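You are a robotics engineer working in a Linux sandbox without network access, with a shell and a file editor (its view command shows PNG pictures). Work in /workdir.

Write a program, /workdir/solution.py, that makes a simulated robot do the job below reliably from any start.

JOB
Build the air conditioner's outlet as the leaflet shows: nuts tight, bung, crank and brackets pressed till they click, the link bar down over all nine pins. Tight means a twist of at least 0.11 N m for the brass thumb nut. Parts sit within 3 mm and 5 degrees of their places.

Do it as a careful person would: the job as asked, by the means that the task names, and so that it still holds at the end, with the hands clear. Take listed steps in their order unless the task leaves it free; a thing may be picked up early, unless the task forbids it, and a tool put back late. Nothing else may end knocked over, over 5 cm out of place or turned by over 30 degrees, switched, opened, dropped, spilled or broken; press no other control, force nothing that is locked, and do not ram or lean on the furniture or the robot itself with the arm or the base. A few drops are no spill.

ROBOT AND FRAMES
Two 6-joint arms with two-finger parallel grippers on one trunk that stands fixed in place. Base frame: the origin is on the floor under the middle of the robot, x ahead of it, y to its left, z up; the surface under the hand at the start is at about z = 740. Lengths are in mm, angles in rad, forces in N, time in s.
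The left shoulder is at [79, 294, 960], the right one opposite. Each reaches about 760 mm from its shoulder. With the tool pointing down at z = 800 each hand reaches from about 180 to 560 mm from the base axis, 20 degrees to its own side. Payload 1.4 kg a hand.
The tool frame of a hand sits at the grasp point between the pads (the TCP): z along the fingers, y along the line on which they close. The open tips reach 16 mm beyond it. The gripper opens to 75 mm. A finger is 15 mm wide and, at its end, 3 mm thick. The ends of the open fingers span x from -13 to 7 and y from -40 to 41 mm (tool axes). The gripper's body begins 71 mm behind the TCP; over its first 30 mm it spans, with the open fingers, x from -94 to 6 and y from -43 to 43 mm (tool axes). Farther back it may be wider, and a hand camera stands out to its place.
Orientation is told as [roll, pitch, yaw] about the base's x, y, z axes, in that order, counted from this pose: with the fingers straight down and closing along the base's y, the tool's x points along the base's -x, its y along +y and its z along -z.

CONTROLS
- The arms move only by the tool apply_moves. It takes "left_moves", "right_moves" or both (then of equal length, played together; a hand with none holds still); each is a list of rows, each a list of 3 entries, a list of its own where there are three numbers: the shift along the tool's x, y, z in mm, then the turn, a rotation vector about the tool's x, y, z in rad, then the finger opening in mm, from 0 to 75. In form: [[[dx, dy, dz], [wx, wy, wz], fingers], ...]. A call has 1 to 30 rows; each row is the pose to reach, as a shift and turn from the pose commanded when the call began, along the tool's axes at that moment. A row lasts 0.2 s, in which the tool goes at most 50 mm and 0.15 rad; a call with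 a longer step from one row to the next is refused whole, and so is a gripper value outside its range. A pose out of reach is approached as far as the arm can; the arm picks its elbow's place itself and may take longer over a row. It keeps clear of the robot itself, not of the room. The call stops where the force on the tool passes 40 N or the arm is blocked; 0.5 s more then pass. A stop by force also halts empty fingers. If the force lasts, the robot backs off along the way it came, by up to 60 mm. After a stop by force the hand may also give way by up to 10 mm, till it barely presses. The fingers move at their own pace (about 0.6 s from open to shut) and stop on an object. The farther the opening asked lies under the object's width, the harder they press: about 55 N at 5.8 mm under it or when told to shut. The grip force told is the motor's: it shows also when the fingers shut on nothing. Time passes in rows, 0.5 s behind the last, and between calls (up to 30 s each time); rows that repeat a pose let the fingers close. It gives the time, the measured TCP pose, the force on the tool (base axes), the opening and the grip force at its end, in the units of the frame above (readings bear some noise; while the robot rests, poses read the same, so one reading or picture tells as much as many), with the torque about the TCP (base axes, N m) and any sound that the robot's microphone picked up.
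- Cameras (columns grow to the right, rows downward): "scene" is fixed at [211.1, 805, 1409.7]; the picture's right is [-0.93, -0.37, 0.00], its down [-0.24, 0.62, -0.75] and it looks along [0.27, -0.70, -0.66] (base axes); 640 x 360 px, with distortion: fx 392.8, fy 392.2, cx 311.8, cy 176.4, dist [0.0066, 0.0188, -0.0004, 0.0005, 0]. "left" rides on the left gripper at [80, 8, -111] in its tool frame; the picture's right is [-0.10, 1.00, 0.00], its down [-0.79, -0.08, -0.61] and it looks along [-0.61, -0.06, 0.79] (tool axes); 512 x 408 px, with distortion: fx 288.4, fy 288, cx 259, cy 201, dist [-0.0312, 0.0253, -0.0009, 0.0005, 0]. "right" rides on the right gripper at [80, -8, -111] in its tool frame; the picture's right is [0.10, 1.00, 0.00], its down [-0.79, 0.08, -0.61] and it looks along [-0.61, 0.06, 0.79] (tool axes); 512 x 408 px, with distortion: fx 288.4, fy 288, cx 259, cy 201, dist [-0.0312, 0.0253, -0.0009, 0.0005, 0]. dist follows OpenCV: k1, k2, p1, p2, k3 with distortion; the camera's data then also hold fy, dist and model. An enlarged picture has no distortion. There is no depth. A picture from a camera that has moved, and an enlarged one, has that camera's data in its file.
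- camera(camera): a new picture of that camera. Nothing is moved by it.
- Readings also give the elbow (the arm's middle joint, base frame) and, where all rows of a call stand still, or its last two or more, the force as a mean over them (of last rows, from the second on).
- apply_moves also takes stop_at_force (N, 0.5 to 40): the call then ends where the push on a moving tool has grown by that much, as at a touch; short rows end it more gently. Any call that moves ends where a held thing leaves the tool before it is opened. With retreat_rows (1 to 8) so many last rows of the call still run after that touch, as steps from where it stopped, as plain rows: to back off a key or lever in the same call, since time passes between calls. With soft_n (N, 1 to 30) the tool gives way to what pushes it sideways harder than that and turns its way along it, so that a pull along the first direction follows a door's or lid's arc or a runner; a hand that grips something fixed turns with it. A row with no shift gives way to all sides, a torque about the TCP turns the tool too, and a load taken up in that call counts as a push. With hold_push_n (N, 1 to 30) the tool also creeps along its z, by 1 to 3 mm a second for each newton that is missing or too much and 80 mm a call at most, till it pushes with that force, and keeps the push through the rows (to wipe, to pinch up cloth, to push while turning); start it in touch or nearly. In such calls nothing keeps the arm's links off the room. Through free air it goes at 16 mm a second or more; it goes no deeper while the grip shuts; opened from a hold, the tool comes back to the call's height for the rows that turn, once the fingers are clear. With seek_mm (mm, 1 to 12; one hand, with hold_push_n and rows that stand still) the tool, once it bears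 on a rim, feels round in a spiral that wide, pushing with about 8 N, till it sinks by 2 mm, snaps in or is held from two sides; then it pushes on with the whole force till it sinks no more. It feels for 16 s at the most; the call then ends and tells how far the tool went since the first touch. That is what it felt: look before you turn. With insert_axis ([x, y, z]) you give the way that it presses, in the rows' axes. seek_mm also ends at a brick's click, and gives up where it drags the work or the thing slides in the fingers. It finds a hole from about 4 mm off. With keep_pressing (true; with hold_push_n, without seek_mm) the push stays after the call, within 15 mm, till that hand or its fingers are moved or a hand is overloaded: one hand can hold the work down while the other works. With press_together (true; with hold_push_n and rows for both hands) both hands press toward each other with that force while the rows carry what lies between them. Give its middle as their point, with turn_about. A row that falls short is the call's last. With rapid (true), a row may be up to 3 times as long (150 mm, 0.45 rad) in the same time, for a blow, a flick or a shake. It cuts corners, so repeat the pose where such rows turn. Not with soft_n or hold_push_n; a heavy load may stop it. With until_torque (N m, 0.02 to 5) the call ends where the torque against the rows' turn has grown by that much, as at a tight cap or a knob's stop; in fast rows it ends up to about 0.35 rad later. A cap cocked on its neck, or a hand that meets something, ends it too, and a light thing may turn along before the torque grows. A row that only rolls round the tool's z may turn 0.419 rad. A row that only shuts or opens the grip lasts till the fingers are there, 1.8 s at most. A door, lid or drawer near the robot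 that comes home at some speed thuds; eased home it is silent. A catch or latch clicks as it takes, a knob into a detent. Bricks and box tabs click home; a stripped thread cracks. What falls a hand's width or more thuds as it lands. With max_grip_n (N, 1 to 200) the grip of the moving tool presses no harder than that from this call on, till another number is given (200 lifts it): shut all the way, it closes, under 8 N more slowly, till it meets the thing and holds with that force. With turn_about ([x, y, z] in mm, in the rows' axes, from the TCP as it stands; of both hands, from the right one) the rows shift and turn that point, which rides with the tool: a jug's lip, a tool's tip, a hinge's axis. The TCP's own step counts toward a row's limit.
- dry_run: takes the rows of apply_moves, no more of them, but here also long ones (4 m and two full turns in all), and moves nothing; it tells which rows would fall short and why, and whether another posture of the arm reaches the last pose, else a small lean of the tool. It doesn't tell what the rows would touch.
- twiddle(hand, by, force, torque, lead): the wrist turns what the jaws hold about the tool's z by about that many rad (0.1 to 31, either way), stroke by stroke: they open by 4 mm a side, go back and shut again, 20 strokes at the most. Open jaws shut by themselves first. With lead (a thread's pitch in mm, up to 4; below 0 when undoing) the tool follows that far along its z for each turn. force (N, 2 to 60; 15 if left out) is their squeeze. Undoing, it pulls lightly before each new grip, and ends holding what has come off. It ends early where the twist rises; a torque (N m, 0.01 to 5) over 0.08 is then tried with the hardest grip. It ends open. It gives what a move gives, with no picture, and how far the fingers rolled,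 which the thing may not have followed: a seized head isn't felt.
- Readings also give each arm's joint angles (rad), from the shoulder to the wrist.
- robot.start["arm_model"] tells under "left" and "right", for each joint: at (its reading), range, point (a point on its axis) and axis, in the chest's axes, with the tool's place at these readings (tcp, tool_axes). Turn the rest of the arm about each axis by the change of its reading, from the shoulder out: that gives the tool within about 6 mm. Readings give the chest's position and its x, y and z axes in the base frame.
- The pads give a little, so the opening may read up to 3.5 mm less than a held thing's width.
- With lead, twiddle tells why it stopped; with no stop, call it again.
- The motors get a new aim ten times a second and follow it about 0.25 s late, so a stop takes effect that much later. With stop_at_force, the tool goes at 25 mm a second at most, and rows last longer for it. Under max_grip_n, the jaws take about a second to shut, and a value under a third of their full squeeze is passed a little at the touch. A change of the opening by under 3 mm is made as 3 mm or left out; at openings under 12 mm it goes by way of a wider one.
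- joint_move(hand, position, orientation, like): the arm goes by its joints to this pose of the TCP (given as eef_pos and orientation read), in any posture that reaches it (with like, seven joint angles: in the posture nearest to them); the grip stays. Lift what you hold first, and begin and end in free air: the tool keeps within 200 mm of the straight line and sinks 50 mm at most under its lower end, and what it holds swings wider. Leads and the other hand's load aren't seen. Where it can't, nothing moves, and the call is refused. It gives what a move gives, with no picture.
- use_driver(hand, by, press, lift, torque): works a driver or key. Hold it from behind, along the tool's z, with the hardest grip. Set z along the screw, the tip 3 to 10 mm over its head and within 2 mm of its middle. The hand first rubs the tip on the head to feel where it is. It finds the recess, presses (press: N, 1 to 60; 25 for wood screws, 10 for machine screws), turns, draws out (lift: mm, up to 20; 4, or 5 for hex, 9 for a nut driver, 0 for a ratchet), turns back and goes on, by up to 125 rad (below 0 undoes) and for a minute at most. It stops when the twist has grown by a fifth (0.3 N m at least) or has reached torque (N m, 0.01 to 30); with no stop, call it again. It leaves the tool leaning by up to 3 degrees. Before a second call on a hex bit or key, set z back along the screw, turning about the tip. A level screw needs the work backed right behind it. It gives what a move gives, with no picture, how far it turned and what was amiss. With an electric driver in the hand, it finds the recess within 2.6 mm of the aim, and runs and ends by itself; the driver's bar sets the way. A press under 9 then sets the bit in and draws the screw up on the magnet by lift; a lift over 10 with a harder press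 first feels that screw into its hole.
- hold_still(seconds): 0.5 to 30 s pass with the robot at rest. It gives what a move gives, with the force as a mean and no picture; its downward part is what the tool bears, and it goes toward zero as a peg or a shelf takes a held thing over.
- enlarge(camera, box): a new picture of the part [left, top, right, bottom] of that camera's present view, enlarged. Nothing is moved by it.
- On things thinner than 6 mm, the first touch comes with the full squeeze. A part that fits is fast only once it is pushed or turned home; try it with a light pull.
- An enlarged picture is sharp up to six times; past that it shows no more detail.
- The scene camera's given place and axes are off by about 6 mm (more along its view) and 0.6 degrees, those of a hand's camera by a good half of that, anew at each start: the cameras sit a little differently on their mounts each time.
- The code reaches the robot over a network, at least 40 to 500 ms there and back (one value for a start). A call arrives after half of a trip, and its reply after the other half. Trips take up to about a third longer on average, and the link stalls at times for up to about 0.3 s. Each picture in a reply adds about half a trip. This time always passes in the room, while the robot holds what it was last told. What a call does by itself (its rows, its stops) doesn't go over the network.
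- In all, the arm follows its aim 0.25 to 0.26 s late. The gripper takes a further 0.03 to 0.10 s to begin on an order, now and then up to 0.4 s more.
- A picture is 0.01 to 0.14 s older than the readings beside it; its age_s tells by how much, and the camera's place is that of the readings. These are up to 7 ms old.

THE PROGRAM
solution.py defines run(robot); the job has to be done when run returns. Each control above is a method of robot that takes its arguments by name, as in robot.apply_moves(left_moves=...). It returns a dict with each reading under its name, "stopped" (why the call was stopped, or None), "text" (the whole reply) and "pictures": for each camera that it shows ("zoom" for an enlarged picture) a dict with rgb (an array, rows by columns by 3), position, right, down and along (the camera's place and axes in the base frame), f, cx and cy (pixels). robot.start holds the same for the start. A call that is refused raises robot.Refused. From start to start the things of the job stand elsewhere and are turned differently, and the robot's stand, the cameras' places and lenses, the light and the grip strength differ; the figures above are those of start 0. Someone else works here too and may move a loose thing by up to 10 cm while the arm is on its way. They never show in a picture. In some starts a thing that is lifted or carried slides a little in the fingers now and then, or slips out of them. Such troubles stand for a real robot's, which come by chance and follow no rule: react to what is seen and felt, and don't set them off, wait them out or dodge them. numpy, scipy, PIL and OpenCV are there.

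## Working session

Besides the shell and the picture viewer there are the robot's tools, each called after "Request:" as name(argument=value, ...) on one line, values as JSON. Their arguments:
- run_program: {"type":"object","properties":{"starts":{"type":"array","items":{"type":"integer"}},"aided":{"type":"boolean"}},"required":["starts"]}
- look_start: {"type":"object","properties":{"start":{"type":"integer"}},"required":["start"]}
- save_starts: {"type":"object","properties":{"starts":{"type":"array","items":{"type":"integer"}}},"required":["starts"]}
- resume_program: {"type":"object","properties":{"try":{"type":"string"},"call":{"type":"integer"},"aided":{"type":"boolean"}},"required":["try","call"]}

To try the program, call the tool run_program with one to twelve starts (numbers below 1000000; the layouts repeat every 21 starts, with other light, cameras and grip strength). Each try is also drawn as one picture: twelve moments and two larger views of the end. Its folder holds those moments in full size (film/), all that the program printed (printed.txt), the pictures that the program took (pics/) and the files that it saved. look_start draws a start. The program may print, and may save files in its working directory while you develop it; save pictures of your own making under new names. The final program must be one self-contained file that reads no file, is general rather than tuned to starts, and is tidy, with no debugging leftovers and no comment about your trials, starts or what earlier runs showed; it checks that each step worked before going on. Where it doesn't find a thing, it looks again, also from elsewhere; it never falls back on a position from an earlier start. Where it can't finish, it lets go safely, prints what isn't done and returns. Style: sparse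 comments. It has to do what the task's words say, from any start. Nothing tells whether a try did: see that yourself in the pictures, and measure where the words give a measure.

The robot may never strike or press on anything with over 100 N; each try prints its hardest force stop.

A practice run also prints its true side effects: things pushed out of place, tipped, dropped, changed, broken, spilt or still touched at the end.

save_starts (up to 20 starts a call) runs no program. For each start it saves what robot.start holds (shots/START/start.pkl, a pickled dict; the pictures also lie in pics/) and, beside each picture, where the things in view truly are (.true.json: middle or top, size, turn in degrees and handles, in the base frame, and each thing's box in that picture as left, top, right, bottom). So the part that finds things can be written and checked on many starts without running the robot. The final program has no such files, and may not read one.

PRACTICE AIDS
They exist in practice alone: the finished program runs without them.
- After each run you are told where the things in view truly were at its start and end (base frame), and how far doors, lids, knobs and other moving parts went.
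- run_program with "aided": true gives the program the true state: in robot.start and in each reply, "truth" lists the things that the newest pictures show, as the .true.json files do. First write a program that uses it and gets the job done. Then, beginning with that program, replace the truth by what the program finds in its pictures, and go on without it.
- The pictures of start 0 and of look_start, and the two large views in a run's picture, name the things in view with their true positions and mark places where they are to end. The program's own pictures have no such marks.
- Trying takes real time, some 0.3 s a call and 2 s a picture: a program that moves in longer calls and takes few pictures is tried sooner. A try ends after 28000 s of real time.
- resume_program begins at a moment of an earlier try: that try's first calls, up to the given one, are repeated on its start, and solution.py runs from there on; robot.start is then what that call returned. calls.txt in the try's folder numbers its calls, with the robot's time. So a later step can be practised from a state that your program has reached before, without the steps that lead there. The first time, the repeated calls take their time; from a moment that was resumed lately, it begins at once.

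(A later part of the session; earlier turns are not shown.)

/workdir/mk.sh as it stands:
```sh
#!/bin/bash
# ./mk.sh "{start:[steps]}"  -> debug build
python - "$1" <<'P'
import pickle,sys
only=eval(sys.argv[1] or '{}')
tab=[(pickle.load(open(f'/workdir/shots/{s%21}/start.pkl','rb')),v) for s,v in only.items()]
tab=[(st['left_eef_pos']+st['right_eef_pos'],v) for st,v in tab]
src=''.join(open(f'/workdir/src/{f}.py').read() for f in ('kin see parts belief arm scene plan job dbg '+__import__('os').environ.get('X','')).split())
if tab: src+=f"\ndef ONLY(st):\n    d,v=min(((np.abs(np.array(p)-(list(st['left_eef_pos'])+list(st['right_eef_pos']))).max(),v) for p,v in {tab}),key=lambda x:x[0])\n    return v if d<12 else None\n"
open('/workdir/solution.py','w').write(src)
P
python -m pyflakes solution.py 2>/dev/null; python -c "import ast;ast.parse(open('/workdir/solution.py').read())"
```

Request:
run_program(starts=[0,1,5])

```text
start 0: the program ran to its end; ended at 203 s after 76 calls; force stops 0; side effects: none; picture: runs/041_start0/film.png
truly, at the start (base frame, mm): air outlet base middle [519.0, 47.0, 759.0], turned -87.0 degrees; vane middle [681.0, 448.0, 774.0], turned 61.0 degrees; vane middle [334.0, 307.0, 778.0], turned -87.0 degrees; vane middle [277.0, 450.0, 774.0], turned 156.0 degrees; vane middle [384.0, 417.0, 774.0], turned -97.0 degrees; vane middle [476.0, 422.0, 774.0], turned 94.0 degrees; vane middle [270.0, 368.0, 774.0], turned 17.0 degrees; vane middle [572.0, 362.0, 778.0], turned -87.0 degrees; vane middle [730.0, 205.0, 774.0], turned 142.0 degrees; swing motor middle [297.0, -333.0, 755.0], turned -46.0 degrees; link bar middle [306.0, 65.0, 763.0], turned -94.0 degrees; louvre middle [378.0, 60.0, 763.0], turned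 -94.0 degrees; drain bung middle [480.0, -325.0, 749.0], turned 137.0 degrees; brass thumb nut middle [250.0, 75.0, 747.0], turned -150.0 degrees; brass thumb nut middle [623.0, -145.0, 747.0], turned 91.0 degrees; louvre bracket middle [627.0, -97.0, 746.0], turned -72.0 degrees
truly, at the end (base frame, mm): air outlet base middle [519.0, 47.0, 759.0], turned -87.0 degrees; vane middle [681.0, 448.0, 774.0], turned 61.0 degrees; vane middle [277.0, 450.0, 774.0], turned 156.0 degrees; vane middle [384.0, 417.0, 774.0], turned -97.0 degrees; vane middle [476.0, 422.0, 774.0], turned 94.0 degrees; vane middle [270.0, 368.0, 774.0], turned 17.0 degrees; vane middle [572.0, 362.0, 778.0], turned -87.0 degrees; vane middle [503.0, 111.0, 752.0], turned -3.0 degrees; swing motor middle [297.0, -333.0, 755.0], turned -46.0 degrees; louvre middle [378.0, 60.0, 763.0], turned -94.0 degrees; drain bung middle [480.0, -325.0, 749.0], turned 137.0 degrees; brass thumb nut middle [250.0, 75.0, 747.0], turned -150.0 degrees; brass thumb nut middle [623.0, -145.0, 747.0], turned 91.0 degrees; louvre bracket middle [607.0, -339.0, 746.0], turned 165.0 degrees; louvre bracket middle [627.0, -97.0, 746.0], turned -72.0 degrees; crank middle [419.0, -333.0, 746.0], turned 102.0 degrees
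stopped: forced error with a part in the hand
not done: bung
not done: motor
not done: nut
not done: nut
not done: crank
not done: vane
not done: vane
not done: vane
not done: vane
not done: vane
not done: vane
not done: vane
not done: vane
not done: link bar
not done: bracket
not done: bracket
not done: louvre

start 1: the program ran to its end; ended at 237 s after 126 calls; force stops 0; side effects: none; picture: runs/041_start1/film.png
truly, at the start (base frame, mm): air outlet base middle [476.0, 100.0, 759.0], turned -90.0 degrees; vane middle [197.0, 376.0, 774.0], turned 48.0 degrees; vane middle [263.0, 511.0, 774.0], turned -168.0 degrees; vane middle [408.0, 532.0, 774.0], turned -53.0 degrees; vane middle [594.0, 266.0, 774.0], turned 128.0 degrees; vane middle [473.0, 544.0, 774.0], turned -166.0 degrees; vane middle [325.0, 531.0, 774.0], turned 13.0 degrees; vane middle [612.0, 364.0, 774.0], turned -116.0 degrees; vane middle [518.0, 378.0, 778.0], turned -90.0 degrees; swing motor middle [591.0, -148.0, 755.0], turned -120.0 degrees; link bar middle [283.0, 106.0, 763.0], turned -88.0 degrees; louvre middle [356.0, 109.0, 763.0], turned -88.0 degrees; drain bung middle [399.0, -277.0, 749.0], turned -98.0 degrees; brass thumb nut middle [481.0, -186.0, 762.0], turned 169.0 degrees; brass thumb nut middle [311.0, -156.0, 762.0], turned -171.0 degrees; louvre bracket middle [302.0, -291.0, 746.0], turned 61.0 degrees
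truly, at the end (base frame, mm): air outlet base middle [476.0, 100.0, 759.0], turned -90.0 degrees; vane middle [197.0, 376.0, 774.0], turned 48.0 degrees; vane middle [263.0, 511.0, 774.0], turned -168.0 degrees; vane middle [408.0, 532.0, 774.0], turned -53.0 degrees; vane middle [594.0, 266.0, 774.0], turned 128.0 degrees; vane middle [473.0, 544.0, 774.0], turned -166.0 degrees; vane middle [325.0, 531.0, 774.0], turned 13.0 degrees; vane middle [612.0, 364.0, 774.0], turned -116.0 degrees; vane middle [518.0, 378.0, 778.0], turned -90.0 degrees; swing motor middle [488.0, -59.0, 759.0], turned -90.0 degrees; link bar middle [283.0, 106.0, 763.0], turned -88.0 degrees; louvre middle [356.0, 109.0, 763.0], turned -88.0 degrees; drain bung middle [399.0, -277.0, 749.0], turned -98.0 degrees; brass thumb nut middle [488.0, -32.0, 775.0], turned 90.0 degrees; brass thumb nut middle [311.0, -156.0, 762.0], turned -171.0 degrees; louvre bracket middle [302.0, -291.0, 746.0], turned 61.0 degrees
stopped: forced error with the fingers on the nut
not done: bung
not done: nut
not done: nut
not done: crank
not done: vane
not done: vane
not done: vane
not done: vane
not done: vane
not done: vane
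not done: vane
not done: vane
not done: link bar
not done: bracket
not done: bracket
not done: louvre

start 5: the program ran to its end; ended at 175 s after 77 calls; force stops 0; side effects: none; picture: runs/041_start5/film.png
truly, at the start (base frame, mm): air outlet base middle [501.0, 59.0, 759.0], turned -96.0 degrees; vane middle [309.0, 457.0, 774.0], turned -47.0 degrees; vane middle [201.0, 201.0, 774.0], turned 0.0 degrees; vane middle [251.0, 260.0, 774.0], turned -79.0 degrees; vane middle [586.0, 436.0, 774.0], turned -81.0 degrees; vane middle [222.0, 460.0, 774.0], turned -19.0 degrees; vane middle [441.0, 462.0, 774.0], turned 143.0 degrees; vane middle [517.0, 362.0, 778.0], turned -90.0 degrees; vane middle [517.0, 318.0, 778.0], turned -90.0 degrees; swing motor middle [296.0, -328.0, 755.0], turned 31.0 degrees; link bar middle [252.0, 29.0, 763.0], turned -88.0 degrees; louvre middle [325.0, 32.0, 763.0], turned -88.0 degrees; drain bung middle [205.0, -94.0, 749.0], turned 86.0 degrees; brass thumb nut middle [588.0, -261.0, 747.0], turned -126.0 degrees; brass thumb nut middle [434.0, -314.0, 747.0], turned 134.0 degrees; louvre bracket middle [379.0, -170.0, 746.0], turned 110.0 degrees
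truly, at the end (base frame, mm): air outlet base middle [501.0, 59.0, 759.0], turned -96.0 degrees; vane middle [309.0, 457.0, 774.0], turned -47.0 degrees; vane middle [586.0, 436.0, 774.0], turned -81.0 degrees; vane middle [222.0, 460.0, 774.0], turned -19.0 degrees; vane middle [517.0, 362.0, 778.0], turned -90.0 degrees; vane middle [517.0, 318.0, 778.0], turned -90.0 degrees; swing motor middle [296.0, -328.0, 755.0], turned 31.0 degrees; link bar middle [252.0, 29.0, 763.0], turned -88.0 degrees; louvre middle [462.0, 62.0, 759.0], turned -96.0 degrees; drain bung middle [205.0, -94.0, 749.0], turned 86.0 degrees; brass thumb nut middle [588.0, -261.0, 747.0], turned -126.0 degrees; brass thumb nut middle [434.0, -314.0, 747.0], turned 134.0 degrees; louvre bracket middle [379.0, -170.0, 746.0], turned 110.0 degrees; louvre bracket middle [552.0, -335.0, 746.0], turned -138.0 degrees; crank middle [368.0, -261.0, 761.0], turned 29.0 degrees; regulator knob middle [258.0, 592.0, 757.0], turned -90.0 degrees
stopped: forced error with a part in the hand
not done: bung
not done: motor
not done: nut
not done: nut
not done: crank
not done: vane
not done: vane
not done: vane
not done: vane
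not done: vane
not done: vane
not done: vane
not done: vane
not done: link bar
not done: bracket
not done: bracket
not done: louvre
```

```bash
cd /workdir && rm -rf src_042; cp -r src src_042; ./mk.sh ""
```

```text
(no output)
```

Request:
run_program(starts=[131,132,133,134,135,136,137,138,139,140,141,142])

```text
start 131: the program ran to its end; ended at 656 s after 314 calls; force stops 0; side effects: none; picture: runs/042_start131/film.png
truly, at the start (base frame, mm): air outlet base middle [501.0, 59.0, 759.0], turned -96.0 degrees; vane middle [309.0, 457.0, 774.0], turned -47.0 degrees; vane middle [201.0, 201.0, 774.0], turned 0.0 degrees; vane middle [251.0, 260.0, 774.0], turned -79.0 degrees; vane middle [586.0, 436.0, 774.0], turned -81.0 degrees; vane middle [441.0, 462.0, 774.0], turned 143.0 degrees; vane middle [517.0, 362.0, 778.0], turned -90.0 degrees; vane middle [517.0, 318.0, 778.0], turned -90.0 degrees; swing motor middle [296.0, -328.0, 755.0], turned 31.0 degrees; link bar middle [252.0, 29.0, 763.0], turned -88.0 degrees; louvre middle [325.0, 32.0, 763.0], turned -88.0 degrees; drain bung middle [205.0, -94.0, 749.0], turned 86.0 degrees; brass thumb nut middle [588.0, -261.0, 747.0], turned -126.0 degrees; brass thumb nut middle [434.0, -314.0, 747.0], turned 134.0 degrees; louvre bracket middle [379.0, -170.0, 746.0], turned 110.0 degrees; louvre bracket middle [552.0, -335.0, 746.0], turned -138.0 degrees
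truly, at the end (base frame, mm): air outlet base middle [502.0, 55.0, 759.0], turned -97.0 degrees; vane middle [309.0, 457.0, 774.0], turned -47.0 degrees; vane middle [201.0, 201.0, 774.0], turned 0.0 degrees; vane middle [251.0, 260.0, 774.0], turned -79.0 degrees; vane middle [586.0, 436.0, 774.0], turned -81.0 degrees; vane middle [441.0, 462.0, 774.0], turned 143.0 degrees; vane middle [517.0, 362.0, 778.0], turned -90.0 degrees; vane middle [517.0, 318.0, 778.0], turned -90.0 degrees; link bar middle [252.0, 29.0, 763.0], turned -88.0 degrees; louvre middle [325.0, 32.0, 763.0], turned -88.0 degrees; drain bung middle [546.0, 70.0, 754.0], turned 170.0 degrees; brass thumb nut middle [433.0, -306.0, 747.0], turned 141.0 degrees; louvre bracket middle [552.0, -335.0, 746.0], turned -138.0 degrees; crank middle [368.0, -259.0, 761.0], turned 29.0 degrees; fuse cap middle [300.0, 592.0, 759.0], turned -90.0 degrees; fuse block middle [296.0, 592.0, 745.0], turned -90.0 degrees
again: no grip reaches the nut and its place
again: the fingers did not close on the nut
again: no grip reaches the nut and its place
again: no grip reaches the nut and its place
again: no grip reaches the nut and its place
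again: no grip reaches the nut and its place
again: no grip reaches the nut and its place
again: no grip reaches the nut and its place
again: no grip reaches the nut and its place
stopped: the nut could not be fitted
not done: nut
not done: crank
not done: vane
not done: vane
not done: vane
not done: vane
not done: vane
not done: vane
not done: vane
not done: vane
not done: link bar
not done: bracket
not done: bracket
not done: louvre

start 132: the program ran to its end; ended at 2070 s after 1134 calls; force stops 0; side effects: none; picture: runs/042_start132/film.png
truly, at the start (base frame, mm): air outlet base middle [503.0, -26.0, 759.0], turned -90.0 degrees; vane middle [261.0, 269.0, 774.0], turned 151.0 degrees; vane middle [313.0, 402.0, 774.0], turned 60.0 degrees; vane middle [433.0, 423.0, 774.0], turned -72.0 degrees; vane middle [518.0, 439.0, 774.0], turned 50.0 degrees; vane middle [498.0, 379.0, 774.0], turned 102.0 degrees; vane middle [611.0, 167.0, 774.0], turned 26.0 degrees; vane middle [626.0, -41.0, 774.0], turned -29.0 degrees; vane middle [607.0, 433.0, 774.0], turned 110.0 degrees; swing motor middle [627.0, -125.0, 755.0], turned 54.0 degrees; link bar middle [289.0, 17.0, 763.0], turned -89.0 degrees; louvre middle [362.0, 18.0, 763.0], turned -89.0 degrees; drain bung middle [304.0, -211.0, 749.0], turned -128.0 degrees; brass thumb nut middle [391.0, -251.0, 747.0], turned -124.0 degrees; brass thumb nut middle [385.0, -410.0, 747.0], turned 50.0 degrees; louvre bracket middle [642.0, -274.0, 746.0], turned 94.0 degrees
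truly, at the end (base frame, mm): air outlet base middle [502.0, -21.0, 759.0], turned -91.0 degrees; vane middle [515.0, 123.0, 778.0], turned -89.0 degrees; vane middle [512.0, -116.0, 778.0], turned -91.0 degrees; vane middle [513.0, -37.0, 778.0], turned -90.0 degrees; vane middle [512.0, -77.0, 778.0], turned -90.0 degrees; vane middle [514.0, 44.0, 778.0], turned -91.0 degrees; vane middle [514.0, 83.0, 778.0], turned -90.0 degrees; vane middle [513.0, 4.0, 778.0], turned -90.0 degrees; swing motor middle [513.0, -179.0, 759.0], turned -90.0 degrees; link bar middle [533.0, -7.0, 805.0], turned -91.0 degrees; louvre middle [463.0, -21.0, 771.0], turned -91.0 degrees; drain bung middle [544.0, -2.0, 755.0], turned 47.0 degrees; brass thumb nut middle [513.0, -154.0, 770.0], turned 50.0 degrees; brass thumb nut middle [512.0, -206.0, 770.0], turned -46.0 degrees; louvre bracket middle [460.0, -216.0, 762.0], turned -90.0 degrees; crank middle [521.0, -179.0, 788.0], turned -92.0 degrees
again: the vane does not get to its place as it is held

start 133: the program ran to its end; ended at 2290 s after 1261 calls; force stops 0; side effects: none; picture: runs/042_start133/film.png
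truly, at the start (base frame, mm): air outlet base middle [568.0, -46.0, 759.0], turned -87.0 degrees; vane middle [404.0, 324.0, 774.0], turned 67.0 degrees; vane middle [667.0, 47.0, 774.0], turned -178.0 degrees; vane middle [457.0, 262.0, 778.0], turned -90.0 degrees; vane middle [313.0, -6.0, 774.0], turned 141.0 degrees; vane middle [689.0, 326.0, 774.0], turned -106.0 degrees; vane middle [295.0, 60.0, 774.0], turned 58.0 degrees; vane middle [576.0, 351.0, 774.0], turned 130.0 degrees; vane middle [617.0, 218.0, 778.0], turned -90.0 degrees; swing motor middle [309.0, -191.0, 755.0], turned 97.0 degrees; link bar middle [366.0, -50.0, 763.0], turned -90.0 degrees; louvre middle [439.0, -50.0, 763.0], turned -90.0 degrees; drain bung middle [445.0, -424.0, 749.0], turned 169.0 degrees; brass thumb nut middle [435.0, -279.0, 749.0], turned 178.0 degrees; brass thumb nut middle [685.0, -258.0, 747.0], turned -151.0 degrees; louvre bracket middle [322.0, -360.0, 746.0], turned 53.0 degrees
truly, at the end (base frame, mm): air outlet base middle [544.0, -41.0, 759.0], turned -91.0 degrees; vane middle [555.0, -56.0, 777.0], turned -91.0 degrees; vane middle [557.0, 24.0, 777.0], turned -91.0 degrees; vane middle [557.0, 64.0, 777.0], turned -91.0 degrees; vane middle [557.0, 104.0, 777.0], turned -91.0 degrees; vane middle [554.0, -96.0, 778.0], turned -91.0 degrees; vane middle [554.0, -136.0, 778.0], turned -91.0 degrees; vane middle [556.0, -15.0, 778.0], turned -91.0 degrees; vane middle [558.0, 144.0, 777.0], turned -91.0 degrees; swing motor middle [554.0, -199.0, 759.0], turned -91.0 degrees; link bar middle [574.0, -28.0, 805.0], turned -91.0 degrees; louvre middle [505.0, -39.0, 771.0], turned -91.0 degrees; drain bung middle [586.0, -21.0, 754.0], turned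 93.0 degrees; brass thumb nut middle [555.0, -173.0, 770.0], turned 2.0 degrees; brass thumb nut middle [554.0, -225.0, 770.0], turned 126.0 degrees; louvre bracket middle [508.0, 155.0, 762.0], turned 89.0 degrees
again: the crank is not where it seemed to be

start 134: the program ran to its end; ended at 2068 s after 1145 calls; force stops 0; side effects: none; picture: runs/042_start134/film.png
truly, at the start (base frame, mm): air outlet base middle [472.0, 30.0, 759.0], turned -88.0 degrees; vane middle [272.0, 462.0, 774.0], turned -134.0 degrees; vane middle [217.0, 97.0, 774.0], turned 12.0 degrees; vane middle [582.0, 216.0, 774.0], turned -162.0 degrees; vane middle [342.0, 466.0, 774.0], turned -168.0 degrees; vane middle [604.0, 457.0, 774.0], turned -149.0 degrees; vane middle [535.0, 457.0, 774.0], turned -161.0 degrees; vane middle [215.0, 218.0, 774.0], turned -11.0 degrees; vane middle [610.0, 360.0, 774.0], turned 152.0 degrees; swing motor middle [234.0, -189.0, 755.0], turned 165.0 degrees; link bar middle [266.0, 50.0, 763.0], turned -90.0 degrees; louvre middle [339.0, 50.0, 763.0], turned -90.0 degrees; drain bung middle [570.0, -57.0, 749.0], turned -141.0 degrees; brass thumb nut middle [587.0, -8.0, 747.0], turned -6.0 degrees; brass thumb nut middle [471.0, -210.0, 762.0], turned -104.0 degrees; louvre bracket middle [240.0, -349.0, 746.0], turned 114.0 degrees
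truly, at the end (base frame, mm): air outlet base middle [470.0, 36.0, 759.0], turned -90.0 degrees; vane middle [480.0, 181.0, 778.0], turned -92.0 degrees; vane middle [481.0, -59.0, 778.0], turned -92.0 degrees; vane middle [481.0, 101.0, 778.0], turned -91.0 degrees; vane middle [480.0, 221.0, 778.0], turned -90.0 degrees; vane middle [481.0, 21.0, 778.0], turned -92.0 degrees; vane middle [480.0, 141.0, 778.0], turned -91.0 degrees; vane middle [481.0, -19.0, 778.0], turned -92.0 degrees; vane middle [480.0, 61.0, 778.0], turned -91.0 degrees; swing motor middle [483.0, -122.0, 759.0], turned -89.0 degrees; link bar middle [500.0, 49.0, 805.0], turned -90.0 degrees; louvre middle [431.0, 34.0, 771.0], turned -90.0 degrees; drain bung middle [511.0, 57.0, 754.0], turned 158.0 degrees; brass thumb nut middle [483.0, -96.0, 770.0], turned -11.0 degrees; brass thumb nut middle [483.0, -148.0, 770.0], turned 147.0 degrees; louvre bracket middle [432.0, -159.0, 762.0], turned -90.0 degrees

start 135: the program ran to its end; ended at 2261 s after 1196 calls; force stops 0; side effects: none; picture: runs/042_start135/film.png
truly, at the start (base frame, mm): air outlet base middle [509.0, 117.0, 759.0], turned -90.0 degrees; vane middle [510.0, 530.0, 774.0], turned -155.0 degrees; vane middle [435.0, 524.0, 774.0], turned -8.0 degrees; vane middle [355.0, 547.0, 774.0], turned 132.0 degrees; vane middle [694.0, 414.0, 774.0], turned -8.0 degrees; vane middle [488.0, 416.0, 778.0], turned -91.0 degrees; vane middle [588.0, 510.0, 774.0], turned -103.0 degrees; vane middle [568.0, 414.0, 778.0], turned -91.0 degrees; vane middle [567.0, 370.0, 778.0], turned -91.0 degrees; swing motor middle [674.0, -161.0, 755.0], turned -125.0 degrees; link bar middle [287.0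, 71.0, 763.0], turned -92.0 degrees; louvre middle [360.0, 69.0, 763.0], turned -92.0 degrees; drain bung middle [251.0, -218.0, 749.0], turned 37.0 degrees; brass thumb nut middle [620.0, -40.0, 747.0], turned 145.0 degrees; brass thumb nut middle [532.0, -310.0, 747.0], turned 175.0 degrees; louvre bracket middle [475.0, -123.0, 746.0], turned 177.0 degrees
truly, at the end (base frame, mm): air outlet base middle [507.0, 113.0, 759.0], turned -90.0 degrees; vane middle [518.0, 18.0, 778.0], turned -90.0 degrees; vane middle [520.0, 298.0, 778.0], turned -91.0 degrees; vane middle [518.0, 58.0, 778.0], turned -90.0 degrees; vane middle [519.0, 138.0, 778.0], turned -88.0 degrees; vane middle [519.0, 178.0, 778.0], turned -90.0 degrees; vane middle [519.0, 98.0, 778.0], turned -86.0 degrees; vane middle [519.0, 259.0, 778.0], turned -92.0 degrees; vane middle [519.0, 218.0, 777.0], turned -91.0 degrees; swing motor middle [520.0, -45.0, 759.0], turned -90.0 degrees; link bar middle [538.0, 127.0, 805.0], turned -90.0 degrees; louvre middle [468.0, 110.0, 771.0], turned -90.0 degrees; drain bung middle [549.0, 133.0, 754.0], turned 95.0 degrees; brass thumb nut middle [520.0, -19.0, 770.0], turned -136.0 degrees; brass thumb nut middle [520.0, -71.0, 770.0], turned 79.0 degrees; louvre bracket middle [469.0, 308.0, 762.0], turned 90.0 degrees
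again: the bracket is not where it seemed to be

start 136: the program ran to its end; ended at 1904 s after 1061 calls; force stops 0; side effects: none; picture: runs/042_start136/film.png
truly, at the start (base frame, mm): air outlet base middle [469.0, -39.0, 759.0], turned -90.0 degrees; vane middle [394.0, 402.0, 774.0], turned 81.0 degrees; vane middle [263.0, 365.0, 774.0], turned 18.0 degrees; vane middle [220.0, 133.0, 774.0], turned -170.0 degrees; vane middle [357.0, 218.0, 778.0], turned -90.0 degrees; vane middle [335.0, 366.0, 774.0], turned -173.0 degrees; vane middle [581.0, 225.0, 774.0], turned 9.0 degrees; vane middle [642.0, 359.0, 774.0], turned -86.0 degrees; swing motor middle [421.0, -342.0, 759.0], turned -85.0 degrees; link bar middle [271.0, -48.0, 763.0], turned -88.0 degrees; louvre middle [344.0, -45.0, 763.0], turned -88.0 degrees; drain bung middle [322.0, -438.0, 749.0], turned -94.0 degrees; brass thumb nut middle [242.0, -399.0, 762.0], turned 65.0 degrees; brass thumb nut middle [368.0, -368.0, 762.0], turned 89.0 degrees; louvre bracket middle [611.0, -365.0, 746.0], turned -177.0 degrees; louvre bracket middle [645.0, -276.0, 746.0], turned -98.0 degrees
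truly, at the end (base frame, mm): air outlet base middle [474.0, -36.0, 759.0], turned -90.0 degrees; vane middle [484.0, -11.0, 778.0], turned -90.0 degrees; vane middle [483.0, 149.0, 778.0], turned -90.0 degrees; vane middle [486.0, -131.0, 778.0], turned -90.0 degrees; vane middle [484.0, 29.0, 778.0], turned -90.0 degrees; vane middle [484.0, 109.0, 778.0], turned -91.0 degrees; vane middle [484.0, 69.0, 778.0], turned -91.0 degrees; vane middle [485.0, -51.0, 778.0], turned -92.0 degrees; vane middle [485.0, -91.0, 778.0], turned -90.0 degrees; swing motor middle [488.0, -195.0, 759.0], turned -90.0 degrees; link bar middle [504.0, -23.0, 805.0], turned -89.0 degrees; louvre middle [435.0, -37.0, 771.0], turned -90.0 degrees; drain bung middle [515.0, -16.0, 754.0], turned 162.0 degrees; brass thumb nut middle [488.0, -168.0, 770.0], turned -9.0 degrees; louvre bracket middle [436.0, -231.0, 762.0], turned 90.0 degrees; crank middle [496.0, -195.0, 788.0], turned -90.0 degrees

start 137: the program ran to its end; ended at 1250 s after 542 calls; force stops 0; side effects: none; picture: runs/042_start137/film.png
truly, at the start (base frame, mm): air outlet base middle [470.0, 51.0, 759.0], turned -92.0 degrees; vane middle [249.0, 351.0, 778.0], turned -89.0 degrees; vane middle [372.0, 468.0, 774.0], turned -176.0 degrees; vane middle [568.0, 466.0, 774.0], turned -78.0 degrees; vane middle [268.0, 465.0, 774.0], turned 40.0 degrees; vane middle [409.0, 354.0, 778.0], turned -89.0 degrees; vane middle [582.0, 362.0, 774.0], turned -126.0 degrees; vane middle [575.0, 161.0, 774.0], turned -5.0 degrees; vane middle [320.0, 449.0, 774.0], turned -167.0 degrees; swing motor middle [219.0, -309.0, 755.0], turned -162.0 degrees; link bar middle [265.0, 35.0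, 763.0], turned -89.0 degrees; louvre middle [338.0, 36.0, 763.0], turned -89.0 degrees; drain bung middle [213.0, -231.0, 749.0], turned 1.0 degrees; brass thumb nut middle [394.0, -350.0, 747.0], turned -176.0 degrees; brass thumb nut middle [208.0, -100.0, 747.0], turned -100.0 degrees; louvre bracket middle [608.0, -306.0, 746.0], turned 99.0 degrees
truly, at the end (base frame, mm): air outlet base middle [471.0, 44.0, 759.0], turned -92.0 degrees; vane middle [249.0, 351.0, 778.0], turned -89.0 degrees; vane middle [372.0, 468.0, 774.0], turned -176.0 degrees; vane middle [568.0, 466.0, 774.0], turned -78.0 degrees; vane middle [268.0, 465.0, 774.0], turned 40.0 degrees; vane middle [409.0, 354.0, 778.0], turned -89.0 degrees; vane middle [582.0, 362.0, 774.0], turned -126.0 degrees; vane middle [575.0, 161.0, 774.0], turned -5.0 degrees; vane middle [320.0, 449.0, 774.0], turned -167.0 degrees; link bar middle [265.0, 35.0, 763.0], turned -89.0 degrees; louvre bracket middle [608.0, -306.0, 746.0], turned 99.0 degrees; louvre bracket middle [595.0, -127.0, 746.0], turned 171.0 degrees; crank middle [295.0, -309.0, 746.0], turned 119.0 degrees; regulator knob middle [258.0, 592.0, 757.0], turned -90.0 degrees; fuse cap middle [300.0, 592.0, 759.0], turned -90.0 degrees; fuse block middle [296.0, 592.0, 745.0], turned -90.0 degrees
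again: the nut is not where it seemed to be
again: no grip reaches the crank and its place
again: no grip reaches the crank and its place
again: no grip reaches the crank and its place
again: no grip reaches the crank and its place
again: no grip reaches the crank and its place
again: no grip reaches the crank and its place
again: no grip reaches the crank and its place
again: no grip reaches the crank and its place
again: no grip reaches the crank and its place
stopped: the crank could not be fitted
not done: crank
not done: vane
not done: vane
not done: vane
not done: vane
not done: vane
not done: vane
not done: vane
not done: vane
not done: link bar
not done: bracket
not done: bracket
not done: louvre

start 138: the program ran to its end; ended at 2217 s after 1260 calls; force stops 0; side effects: none; picture: runs/042_start138/film.png
truly, at the start (base frame, mm): air outlet base middle [539.0, 119.0, 759.0], turned -89.0 degrees; vane middle [242.0, 278.0, 774.0], turned -27.0 degrees; vane middle [231.0, 141.0, 774.0], turned -157.0 degrees; vane middle [357.0, 412.0, 778.0], turned -90.0 degrees; vane middle [600.0, 372.0, 774.0], turned 168.0 degrees; vane middle [454.0, 471.0, 774.0], turned 49.0 degrees; vane middle [283.0, 513.0, 774.0], turned -111.0 degrees; vane middle [641.0, 441.0, 774.0], turned -17.0 degrees; vane middle [695.0, 420.0, 774.0], turned 156.0 degrees; swing motor middle [686.0, -253.0, 755.0], turned -77.0 degrees; link bar middle [324.0, 102.0, 763.0], turned -94.0 degrees; louvre middle [397.0, 97.0, 763.0], turned -94.0 degrees; drain bung middle [592.0, -278.0, 749.0], turned 50.0 degrees; brass thumb nut middle [542.0, -150.0, 762.0], turned 3.0 degrees; brass thumb nut middle [350.0, -304.0, 747.0], turned -1.0 degrees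; louvre bracket middle [248.0, -280.0, 746.0], turned -1.0 degrees
truly, at the end (base frame, mm): air outlet base middle [512.0, 116.0, 759.0], turned -89.0 degrees; vane middle [522.0, 221.0, 778.0], turned -89.0 degrees; vane middle [522.0, 181.0, 778.0], turned -89.0 degrees; vane middle [523.0, 101.0, 778.0], turned -89.0 degrees; vane middle [524.0, 21.0, 778.0], turned -89.0 degrees; vane middle [521.0, 260.0, 778.0], turned -89.0 degrees; vane middle [524.0, 60.0, 778.0], turned -89.0 degrees; vane middle [523.0, 141.0, 778.0], turned -89.0 degrees; swing motor middle [527.0, -43.0, 759.0], turned -89.0 degrees; link bar middle [542.0, 130.0, 805.0], turned -89.0 degrees; louvre middle [473.0, 115.0, 771.0], turned -89.0 degrees; drain bung middle [554.0, 136.0, 754.0], turned 110.0 degrees; brass thumb nut middle [527.0, -68.0, 770.0], turned 149.0 degrees; brass thumb nut middle [526.0, -16.0, 770.0], turned 23.0 degrees; louvre bracket middle [475.0, -80.0, 762.0], turned 91.0 degrees; crank middle [534.0, -42.0, 788.0], turned -89.0 degrees
again: the vane does not get to its place as it is held

start 139: the program ran to its end; ended at 1991 s after 1084 calls; force stops 0; side effects: none; picture: runs/042_start139/film.png
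truly, at the start (base frame, mm): air outlet base middle [504.0, -15.0, 759.0], turned -90.0 degrees; vane middle [316.0, 434.0, 774.0], turned -170.0 degrees; vane middle [261.0, 322.0, 774.0], turned -18.0 degrees; vane middle [407.0, 312.0, 778.0], turned -90.0 degrees; vane middle [261.0, 211.0, 774.0], turned 102.0 degrees; vane middle [697.0, 333.0, 774.0], turned -127.0 degrees; vane middle [506.0, 399.0, 774.0], turned 108.0 degrees; vane middle [361.0, 405.0, 774.0], turned 159.0 degrees; vane middle [631.0, 76.0, 774.0], turned -6.0 degrees; swing motor middle [716.0, -298.0, 755.0], turned 60.0 degrees; link bar middle [313.0, 20.0, 763.0], turned -90.0 degrees; louvre middle [386.0, 20.0, 763.0], turned -90.0 degrees; drain bung middle [636.0, -237.0, 749.0], turned -63.0 degrees; brass thumb nut middle [541.0, -386.0, 747.0], turned 122.0 degrees; brass thumb nut middle [273.0, -307.0, 747.0], turned -42.0 degrees; louvre bracket middle [257.0, -165.0, 746.0], turned 132.0 degrees
truly, at the end (base frame, mm): air outlet base middle [502.0, -13.0, 759.0], turned -90.0 degrees; vane middle [514.0, 172.0, 778.0], turned -91.0 degrees; vane middle [513.0, 132.0, 778.0], turned -90.0 degrees; vane middle [513.0, 92.0, 778.0], turned -91.0 degrees; vane middle [514.0, -28.0, 778.0], turned -91.0 degrees; vane middle [514.0, -108.0, 778.0], turned -90.0 degrees; vane middle [513.0, -68.0, 778.0], turned -90.0 degrees; vane middle [514.0, 12.0, 778.0], turned -91.0 degrees; vane middle [514.0, 52.0, 778.0], turned -90.0 degrees; swing motor middle [516.0, -171.0, 759.0], turned -90.0 degrees; link bar middle [533.0, -1.0, 805.0], turned -90.0 degrees; louvre middle [464.0, -16.0, 771.0], turned -90.0 degrees; drain bung middle [544.0, 7.0, 755.0], turned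 -93.0 degrees; brass thumb nut middle [515.0, -145.0, 770.0], turned -64.0 degrees; crank middle [524.0, -171.0, 788.0], turned -90.0 degrees; fuse block middle [346.0, 542.0, 745.0], turned -90.0 degrees

start 140: the program ran to its end; ended at 2332 s after 1241 calls; force stops 0; side effects: none; picture: runs/042_start140/film.png
truly, at the start (base frame, mm): air outlet base middle [526.0, 100.0, 759.0], turned -90.0 degrees; vane middle [262.0, 274.0, 774.0], turned 24.0 degrees; vane middle [258.0, 179.0, 774.0], turned 37.0 degrees; vane middle [300.0, 399.0, 774.0], turned 178.0 degrees; vane middle [379.0, 468.0, 774.0], turned 72.0 degrees; vane middle [532.0, 545.0, 774.0], turned 22.0 degrees; vane middle [522.0, 358.0, 778.0], turned -88.0 degrees; vane middle [619.0, 522.0, 774.0], turned -59.0 degrees; vane middle [602.0, 361.0, 778.0], turned -88.0 degrees; swing motor middle [554.0, -187.0, 759.0], turned -91.0 degrees; link bar middle [316.0, 100.0, 763.0], turned -90.0 degrees; louvre middle [389.0, 100.0, 763.0], turned -90.0 degrees; drain bung middle [389.0, -280.0, 749.0], turned 122.0 degrees; brass thumb nut middle [584.0, -279.0, 747.0], turned 158.0 degrees; brass thumb nut middle [472.0, -283.0, 747.0], turned 138.0 degrees; louvre bracket middle [626.0, 71.0, 746.0], turned 40.0 degrees
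truly, at the end (base frame, mm): air outlet base middle [526.0, 97.0, 759.0], turned -92.0 degrees; vane middle [538.0, 121.0, 778.0], turned -92.0 degrees; vane middle [534.0, 1.0, 778.0], turned -92.0 degrees; vane middle [542.0, 242.0, 778.0], turned -92.0 degrees; vane middle [535.0, 42.0, 778.0], turned -92.0 degrees; vane middle [537.0, 81.0, 778.0], turned -91.0 degrees; vane middle [540.0, 162.0, 777.0], turned -92.0 degrees; vane middle [543.0, 282.0, 778.0], turned -92.0 degrees; vane middle [541.0, 202.0, 777.0], turned -92.0 degrees; swing motor middle [534.0, -62.0, 759.0], turned -92.0 degrees; link bar middle [557.0, 109.0, 805.0], turned -92.0 degrees; louvre middle [487.0, 98.0, 771.0], turned -92.0 degrees; drain bung middle [569.0, 116.0, 754.0], turned -61.0 degrees; brass thumb nut middle [535.0, -35.0, 770.0], turned 153.0 degrees; brass thumb nut middle [533.0, -87.0, 770.0], turned 144.0 degrees; louvre bracket middle [493.0, 293.0, 762.0], turned 88.0 degrees
again: the crank does not get to its place as it is held
again: the vane does not sit in its place

start 141: the program ran to its end; ended at 2311 s after 1318 calls; force stops 0; side effects: none; picture: runs/042_start141/film.png
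truly, at the start (base frame, mm): air outlet base middle [576.0, 100.0, 759.0], turned -90.0 degrees; vane middle [458.0, 514.0, 774.0], turned 17.0 degrees; vane middle [345.0, 365.0, 778.0], turned -93.0 degrees; vane middle [672.0, 251.0, 774.0], turned 15.0 degrees; vane middle [425.0, 362.0, 778.0], turned -93.0 degrees; vane middle [676.0, 411.0, 774.0], turned 2.0 degrees; vane middle [375.0, 565.0, 774.0], turned -132.0 degrees; vane middle [614.0, 520.0, 774.0], turned 118.0 degrees; vane middle [381.0, 496.0, 774.0], turned -44.0 degrees; swing motor middle [341.0, -299.0, 755.0], turned 81.0 degrees; link bar middle [382.0, 103.0, 763.0], turned -93.0 degrees; louvre middle [455.0, 99.0, 763.0], turned -93.0 degrees; drain bung middle [506.0, -292.0, 749.0], turned 153.0 degrees; brass thumb nut middle [418.0, -296.0, 747.0], turned -29.0 degrees; brass thumb nut middle [710.0, -224.0, 747.0], turned 157.0 degrees; louvre bracket middle [349.0, -118.0, 746.0], turned 36.0 degrees
truly, at the end (base frame, mm): air outlet base middle [542.0, 99.0, 759.0], turned -90.0 degrees; vane middle [553.0, 285.0, 778.0], turned -90.0 degrees; vane middle [553.0, 245.0, 778.0], turned -90.0 degrees; vane middle [554.0, 165.0, 778.0], turned -90.0 degrees; vane middle [553.0, 205.0, 778.0], turned -90.0 degrees; vane middle [554.0, 84.0, 778.0], turned -90.0 degrees; vane middle [554.0, 45.0, 778.0], turned -90.0 degrees; vane middle [554.0, 125.0, 778.0], turned -90.0 degrees; vane middle [554.0, 4.0, 778.0], turned -90.0 degrees; swing motor middle [556.0, -58.0, 759.0], turned -90.0 degrees; link bar middle [573.0, 113.0, 805.0], turned -90.0 degrees; louvre middle [504.0, 98.0, 771.0], turned -90.0 degrees; drain bung middle [584.0, 120.0, 754.0], turned -89.0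 degrees; brass thumb nut middle [556.0, -33.0, 770.0], turned -20.0 degrees; brass thumb nut middle [556.0, -85.0, 770.0], turned -116.0 degrees; louvre bracket middle [502.0, 294.0, 762.0], turned 90.0 degrees
again: the vane does not get to its place as it is held

start 142: the program ran to its end; ended at 2555 s after 1188 calls; force stops 0; side effects: none; picture: runs/042_start142/film.png
truly, at the start (base frame, mm): air outlet base middle [516.0, 69.0, 759.0], turned -90.0 degrees; vane middle [252.0, 58.0, 774.0], turned 6.0 degrees; vane middle [319.0, 480.0, 774.0], turned 120.0 degrees; vane middle [407.0, 362.0, 778.0], turned -90.0 degrees; vane middle [382.0, 451.0, 774.0], turned 173.0 degrees; vane middle [472.0, 469.0, 774.0], turned -154.0 degrees; vane middle [487.0, 318.0, 778.0], turned -90.0 degrees; vane middle [660.0, 398.0, 774.0], turned -12.0 degrees; vane middle [667.0, 463.0, 774.0], turned 45.0 degrees; swing motor middle [365.0, -329.0, 755.0], turned -71.0 degrees; link bar middle [317.0, 70.0, 763.0], turned -90.0 degrees; louvre middle [390.0, 69.0, 763.0], turned -90.0 degrees; drain bung middle [444.0, -169.0, 749.0], turned -124.0 degrees; brass thumb nut middle [653.0, -284.0, 747.0], turned -17.0 degrees; brass thumb nut middle [484.0, -215.0, 762.0], turned -157.0 degrees; louvre bracket middle [718.0, -298.0, 746.0], turned 138.0 degrees
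truly, at the end (base frame, mm): air outlet base middle [515.0, 71.0, 759.0], turned -90.0 degrees; vane middle [526.0, -24.0, 778.0], turned -90.0 degrees; vane middle [528.0, 257.0, 778.0], turned -90.0 degrees; vane middle [527.0, 177.0, 778.0], turned -90.0 degrees; vane middle [527.0, 56.0, 778.0], turned -90.0 degrees; vane middle [528.0, 216.0, 778.0], turned -90.0 degrees; vane middle [527.0, 137.0, 778.0], turned -90.0 degrees; vane middle [526.0, 16.0, 778.0], turned -91.0 degrees; vane middle [526.0, 97.0, 778.0], turned -90.0 degrees; swing motor middle [527.0, -86.0, 759.0], turned -90.0 degrees; link bar middle [546.0, 84.0, 805.0], turned -90.0 degrees; louvre middle [476.0, 71.0, 771.0], turned -90.0 degrees; drain bung middle [557.0, 91.0, 754.0], turned -93.0 degrees; brass thumb nut middle [527.0, -113.0, 770.0], turned -100.0 degrees; brass thumb nut middle [528.0, -61.0, 770.0], turned -42.0 degrees; louvre bracket middle [477.0, 267.0, 762.0], turned 89.0 degrees
again: the nut does not lie as it did
again: the nut is not where it seemed to be
again: the vane does not go in
again: the vane does not get to its place as it is held
```

```bash
cd /workdir; grep -n 'thing ' runs/042_start131/out.txt | cut -c1-100; grep -n 'FIT ' runs/042_start131/out.txt; tail -n 110 runs/042_start131/out.txt | grep -v 'trim\|misfit\|not done' | sed 's/  */ /g' | cut -c1-150; ls runs/042_start131 | grep -v '^v[0-9]'
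```

```text
28:  89 c51   thing base [497.6  62.  739.9] y-96 t0 w0.94
29:  89 c51   thing louvre [322.7  35.7 761. ] y93 t2 w0.90
30:  89 c51   thing link bar [249.7  32.  759.5] y-87 t1 w0.86
31:  89 c51   thing rack [295.3  34.2 740. ] y-87 t0 w0.80
32:  89 c51   thing vane block [395.7 344.6 740.1] y0 t0 w0.78
33:  89 c51   thing parts block [ 398.4 -262.6  740. ] y1 t0 w0.93
34:  89 c51   thing leaflet [653.4 128.4 744.5] y-85 t1 w0.90
35:  89 c51   thing vane [217.4 466.7 739.9] y-19 t1 w1.38
36:  89 c51   thing vane [304.2 468.  740. ] y-43 t0 w1.38
37:  89 c51   thing vane [250.7 267.5 740.1] y-78 t1 w1.36
38:  89 c51   thing vane [196.1 204.5 739.6] y0 t1 w1.33
39:  89 c51   thing vane [516.6 374.3 745.1] y-88 t1 w1.32
40:  89 c51   thing vane [515.3 321.2 745. ] y-89 t0 w1.31
41:  89 c51   thing vane [585.2 451.2 740.2] y-80 t1 w1.27
42:  89 c51   thing vane [435.5 471.9 739.9] y145 t1 w1.22
43:  89 c51   thing bracket [ 538.  -350.7  745.8] y138 t90 w1.55
44:  89 c51   thing motor [ 295.4 -330.4  740.4] y31 t1 w1.42
45:  89 c51   thing bracket [ 371.4 -150.3  745.8] y-158 t90 w1.39
46:  89 c51   thing nut [ 433.4 -316.5  740. ] y0 t0 w1.60
47:  89 c51   thing nut [ 582.7 -264.2  749.9] y69 t90 w1.22
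48:  89 c51   thing crank [ 371.8 -287.9  761.7] y28 t90 w1.31
49:  89 c51   thing bung [203.4 -90.8 739.9] y-0 t0 w1.49
54:  89 c51 FIT bung [-20.   42.    5.6] cpu50
103: 174 c91 FIT motor [158.   13.    3.9] cpu54
142: 221 c120 FIT nut [132.   13.   23.3] cpu58
272: 558 c270 FIT nut [184.   13.   23.3] cpu71
 544 c260 v93 see base 0.96/272 s1 [-0.2 0.3 -0.1 0.1 0.1 -0.1] 
 544 c261 v94 see base 0.79/83 s2 [ 0.1 0.4 0.1 0. -0.1 0. ] 
 544 c261 v94 see nut 0.94/69 s0 [ 0.1 0. 0. -0.4 -0.8 0.1] 
 544 c261 measure nut [132. 13.1 23.9] [ 0.7 -0.3 0. ] ray [2.8 5.2 8. ] base [498.8 62.1] -96.5
 553 c266 ! r F [1.5 0.1 2.4] M [-0.03, 0.07, 0.03] z780.9 w 18.3 stopped in row 4 (right hand): the torque grew by the amount asked; the commanded po
 553 c266 turn {'until_torque': 0.18} False 11 F [1.5 0.1 2.4] M [-0.03, 0.07, 0.03] w 18.3 49.4 yaw144
 558 c270 v95 see base 0.98/273 s4 [-0.4 -2.2 0.3 0.1 0. 0.1] 
 558 c270 FITTED nut base [498.4 59.7 739.7] y-96 t0
 558 c270 FIT nut [184. 13. 23.3] cpu71
 565 c273 way 0.02 [ 399. -262.3 740. ] y1 t0
 565 c273 v96 see parts block 0.16/114 s1 [-0. -0.8 0.7 -0. -0.1 -0.1] BAD
 565 c274 v97 see nut 0.90/40 s0 [ 1.2 -0. -0.1 -0.2 0.4 0.1] 
 565 c274 examine nut True [ 434.6 -313.7 740. ] y-4 t0 w1.34
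 565 c274 shortfall 0
 565 c274 pull nut 0 None
 565 c274 PRINT again: no grip reaches the nut and its place
 573 c276 way -0.01 [ 398.8 -262.3 740. ] y1 t0
 573 c276 v98 see parts block 0.18/113 s2 [ 1. 1.3 0.7 0.1 -0.2 0.1] BAD
 573 c277 v99 see nut 0.97/45 s1 [ 0.2 0. 0.7 -0.2 0.3 -0.1] 
 573 c277 examine nut True [ 434.9 -314.6 740.1] y-0 t0 w1.49
 573 c277 shortfall 0
 573 c277 carry nut right w19.2 cost4.5 from [ 434.9 -322.6 757. ] y90 t0 to [396. -54.9 757.8] y120 t0 table
 581 c279 v100 see nut 1.00/38 s1 [-0.2 -1.3 -0.1 0.2 -0.1 -0.1] 
 584 c281 v101 see nut 0.94/36 s1 [ 0.3 -0.4 -0.2 0.4 -0. -0.1] 
 587 c283 v102 see nut 0.96/46 s1 [ 0. -0.3 -0.1 0.3 -0.2 -0.1] 
 591 c285 release w 0.0
 594 c287 PRINT again: the fingers did not close on the nut
 600 c290 way -0.00 [ 398.9 -262.2 740. ] y1 t0
 600 c290 v103 see parts block 0.18/113 s4 [ 1. 2.2 0.8 0.1 -0.2 0.1] BAD
 600 c291 v104 see nut 0.83/17 s0 [ 0.1 0.1 0.1 -0. -0.1 -0. ] 
 600 c291 examine nut True [ 434.3 -306.5 740. ] y-3 t0 w1.35
 600 c291 shortfall 0
 600 c291 pull nut 0 None
 600 c291 PRINT again: no grip reaches the nut and its place
 607 c293 way 0.01 [ 398.9 -262.2 740. ] y1 t0
 607 c293 v105 see parts block 0.24/109 s2 [ 1.1 1.7 0.5 0. -0.2 0. ] BAD
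 607 c294 v106 see nut 0.91/16 s0 [ 0.1 0. -0. -0.3 0.1 0. ] 
 607 c294 examine nut True [ 434.6 -306.4 740. ] y0 t0 w1.35
 607 c294 shortfall 0
 607 c294 pull nut 0 None
 607 c294 PRINT again: no grip reaches the nut and its place
 614 c296 way 0.04 [ 398.9 -262.2 740. ] y1 t0
 614 c296 v107 see parts block 0.24/113 s1 [ 0.7 -1. 0.6 -0. -0.1 -0.1] BAD
 614 c297 v108 see nut 0.87/17 s1 [ 0. 0.1 0. -0.6 0.1 0. ] 
 614 c297 examine nut True [ 434. -306.7 740. ] y-0 t0 w1.35
 614 c297 shortfall 0
 614 c297 pull nut 0 None
 614 c297 PRINT again: no grip reaches the nut and its place
 621 c299 way 0.08 [ 398.8 -262.2 740. ] y1 t0
 621 c299 v109 see parts block 0.26/109 s2 [ 1.2 1.7 0.5 0.1 -0.2 -0.1] BAD
 621 c300 v110 see nut 0.91/17 s0 [-0.7 0.2 -0. -0.4 0.1 0. ] 
 621 c300 examine nut True [ 434.3 -306.7 740. ] y-8 t0 w1.40
 621 c300 shortfall 0
 621 c300 pull nut 0 None
 621 c300 PRINT again: no grip reaches the nut and its place
 628 c302 way 0.10 [ 398.9 -262.2 740. ] y1 t0
 628 c302 v111 see parts block 0.22/108 s1 [ 0.5 1.4 0.6 0.1 -0.1 0. ] BAD
 628 c303 v112 see nut 0.87/18 s0 [-0.7 0.1 -0.1 -0.5 0.2 0. ] 
 628 c303 examine nut True [ 434.3 -307.1 740. ] y5 t0 w1.39
 628 c303 shortfall 0
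 628 c303 pull nut 0 None
 628 c303 PRINT again: no grip reaches the nut and its place
 635 c305 way 0.12 [ 398.9 -262.2 740. ] y1 t0
 635 c305 v113 see parts block 0.25/108 s2 [ 0.6 1.6 0.7 0.1 -0.2 0.1] BAD
 635 c306 v114 see nut 0.91/17 s0 [ 0.9 -0. -1.9 -0.1 2.4 0. ] 
 635 c306 examine nut True [ 435.1 -306.7 738.3] y-0 t3 w1.00
 640 c308 way 0.15 [ 398.8 -262.2 740. ] y1 t0
 640 c308 v115 see parts block 0.17/126 s4 [ 0.5 2.7 0.6 0.1 -0.1 0.2] BAD
 640 c309 v116 see nut 0.91/15 s1 [-1.8 0.7 1.6 0.2 -0. 0. ] 
 640 c309 shortfall 0
 640 c309 pull nut 0 None
 640 c309 PRINT again: no grip reaches the nut and its place
 647 c311 way 0.16 [ 399. -262.3 740. ] y1 t0
 647 c311 v117 see parts block 0.22/114 s1 [ 0.8 -1.3 0.5 -0.1 -0.1 -0.1] BAD
 647 c312 v118 see nut 0.91/16 s0 [ 0.2 0. -0.1 -0.3 0.1 0. ] 
 647 c312 examine nut True [ 434.6 -306.5 740. ] y-0 t0 w1.35
 647 c312 shortfall 0
 647 c312 pull nut 0 None
 647 c312 PRINT again: no grip reaches the nut and its place
 647 c312 PRINT stopped: the nut could not be fitted
 656 c314 scales [-0. 0.2 0. 0. 0.1 0. ]
 656 c314 END cpu116
calls.txt
film
film.png
fits.pkl
nogrip274.pkl
nogrip277.pkl
nogrip291.pkl
nogrip294.pkl
nogrip297.pkl
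nogrip300.pkl
nogrip303.pkl
nogrip309.pkl
nogrip312.pkl
out.txt
pics
printed.txt
solution.py
```

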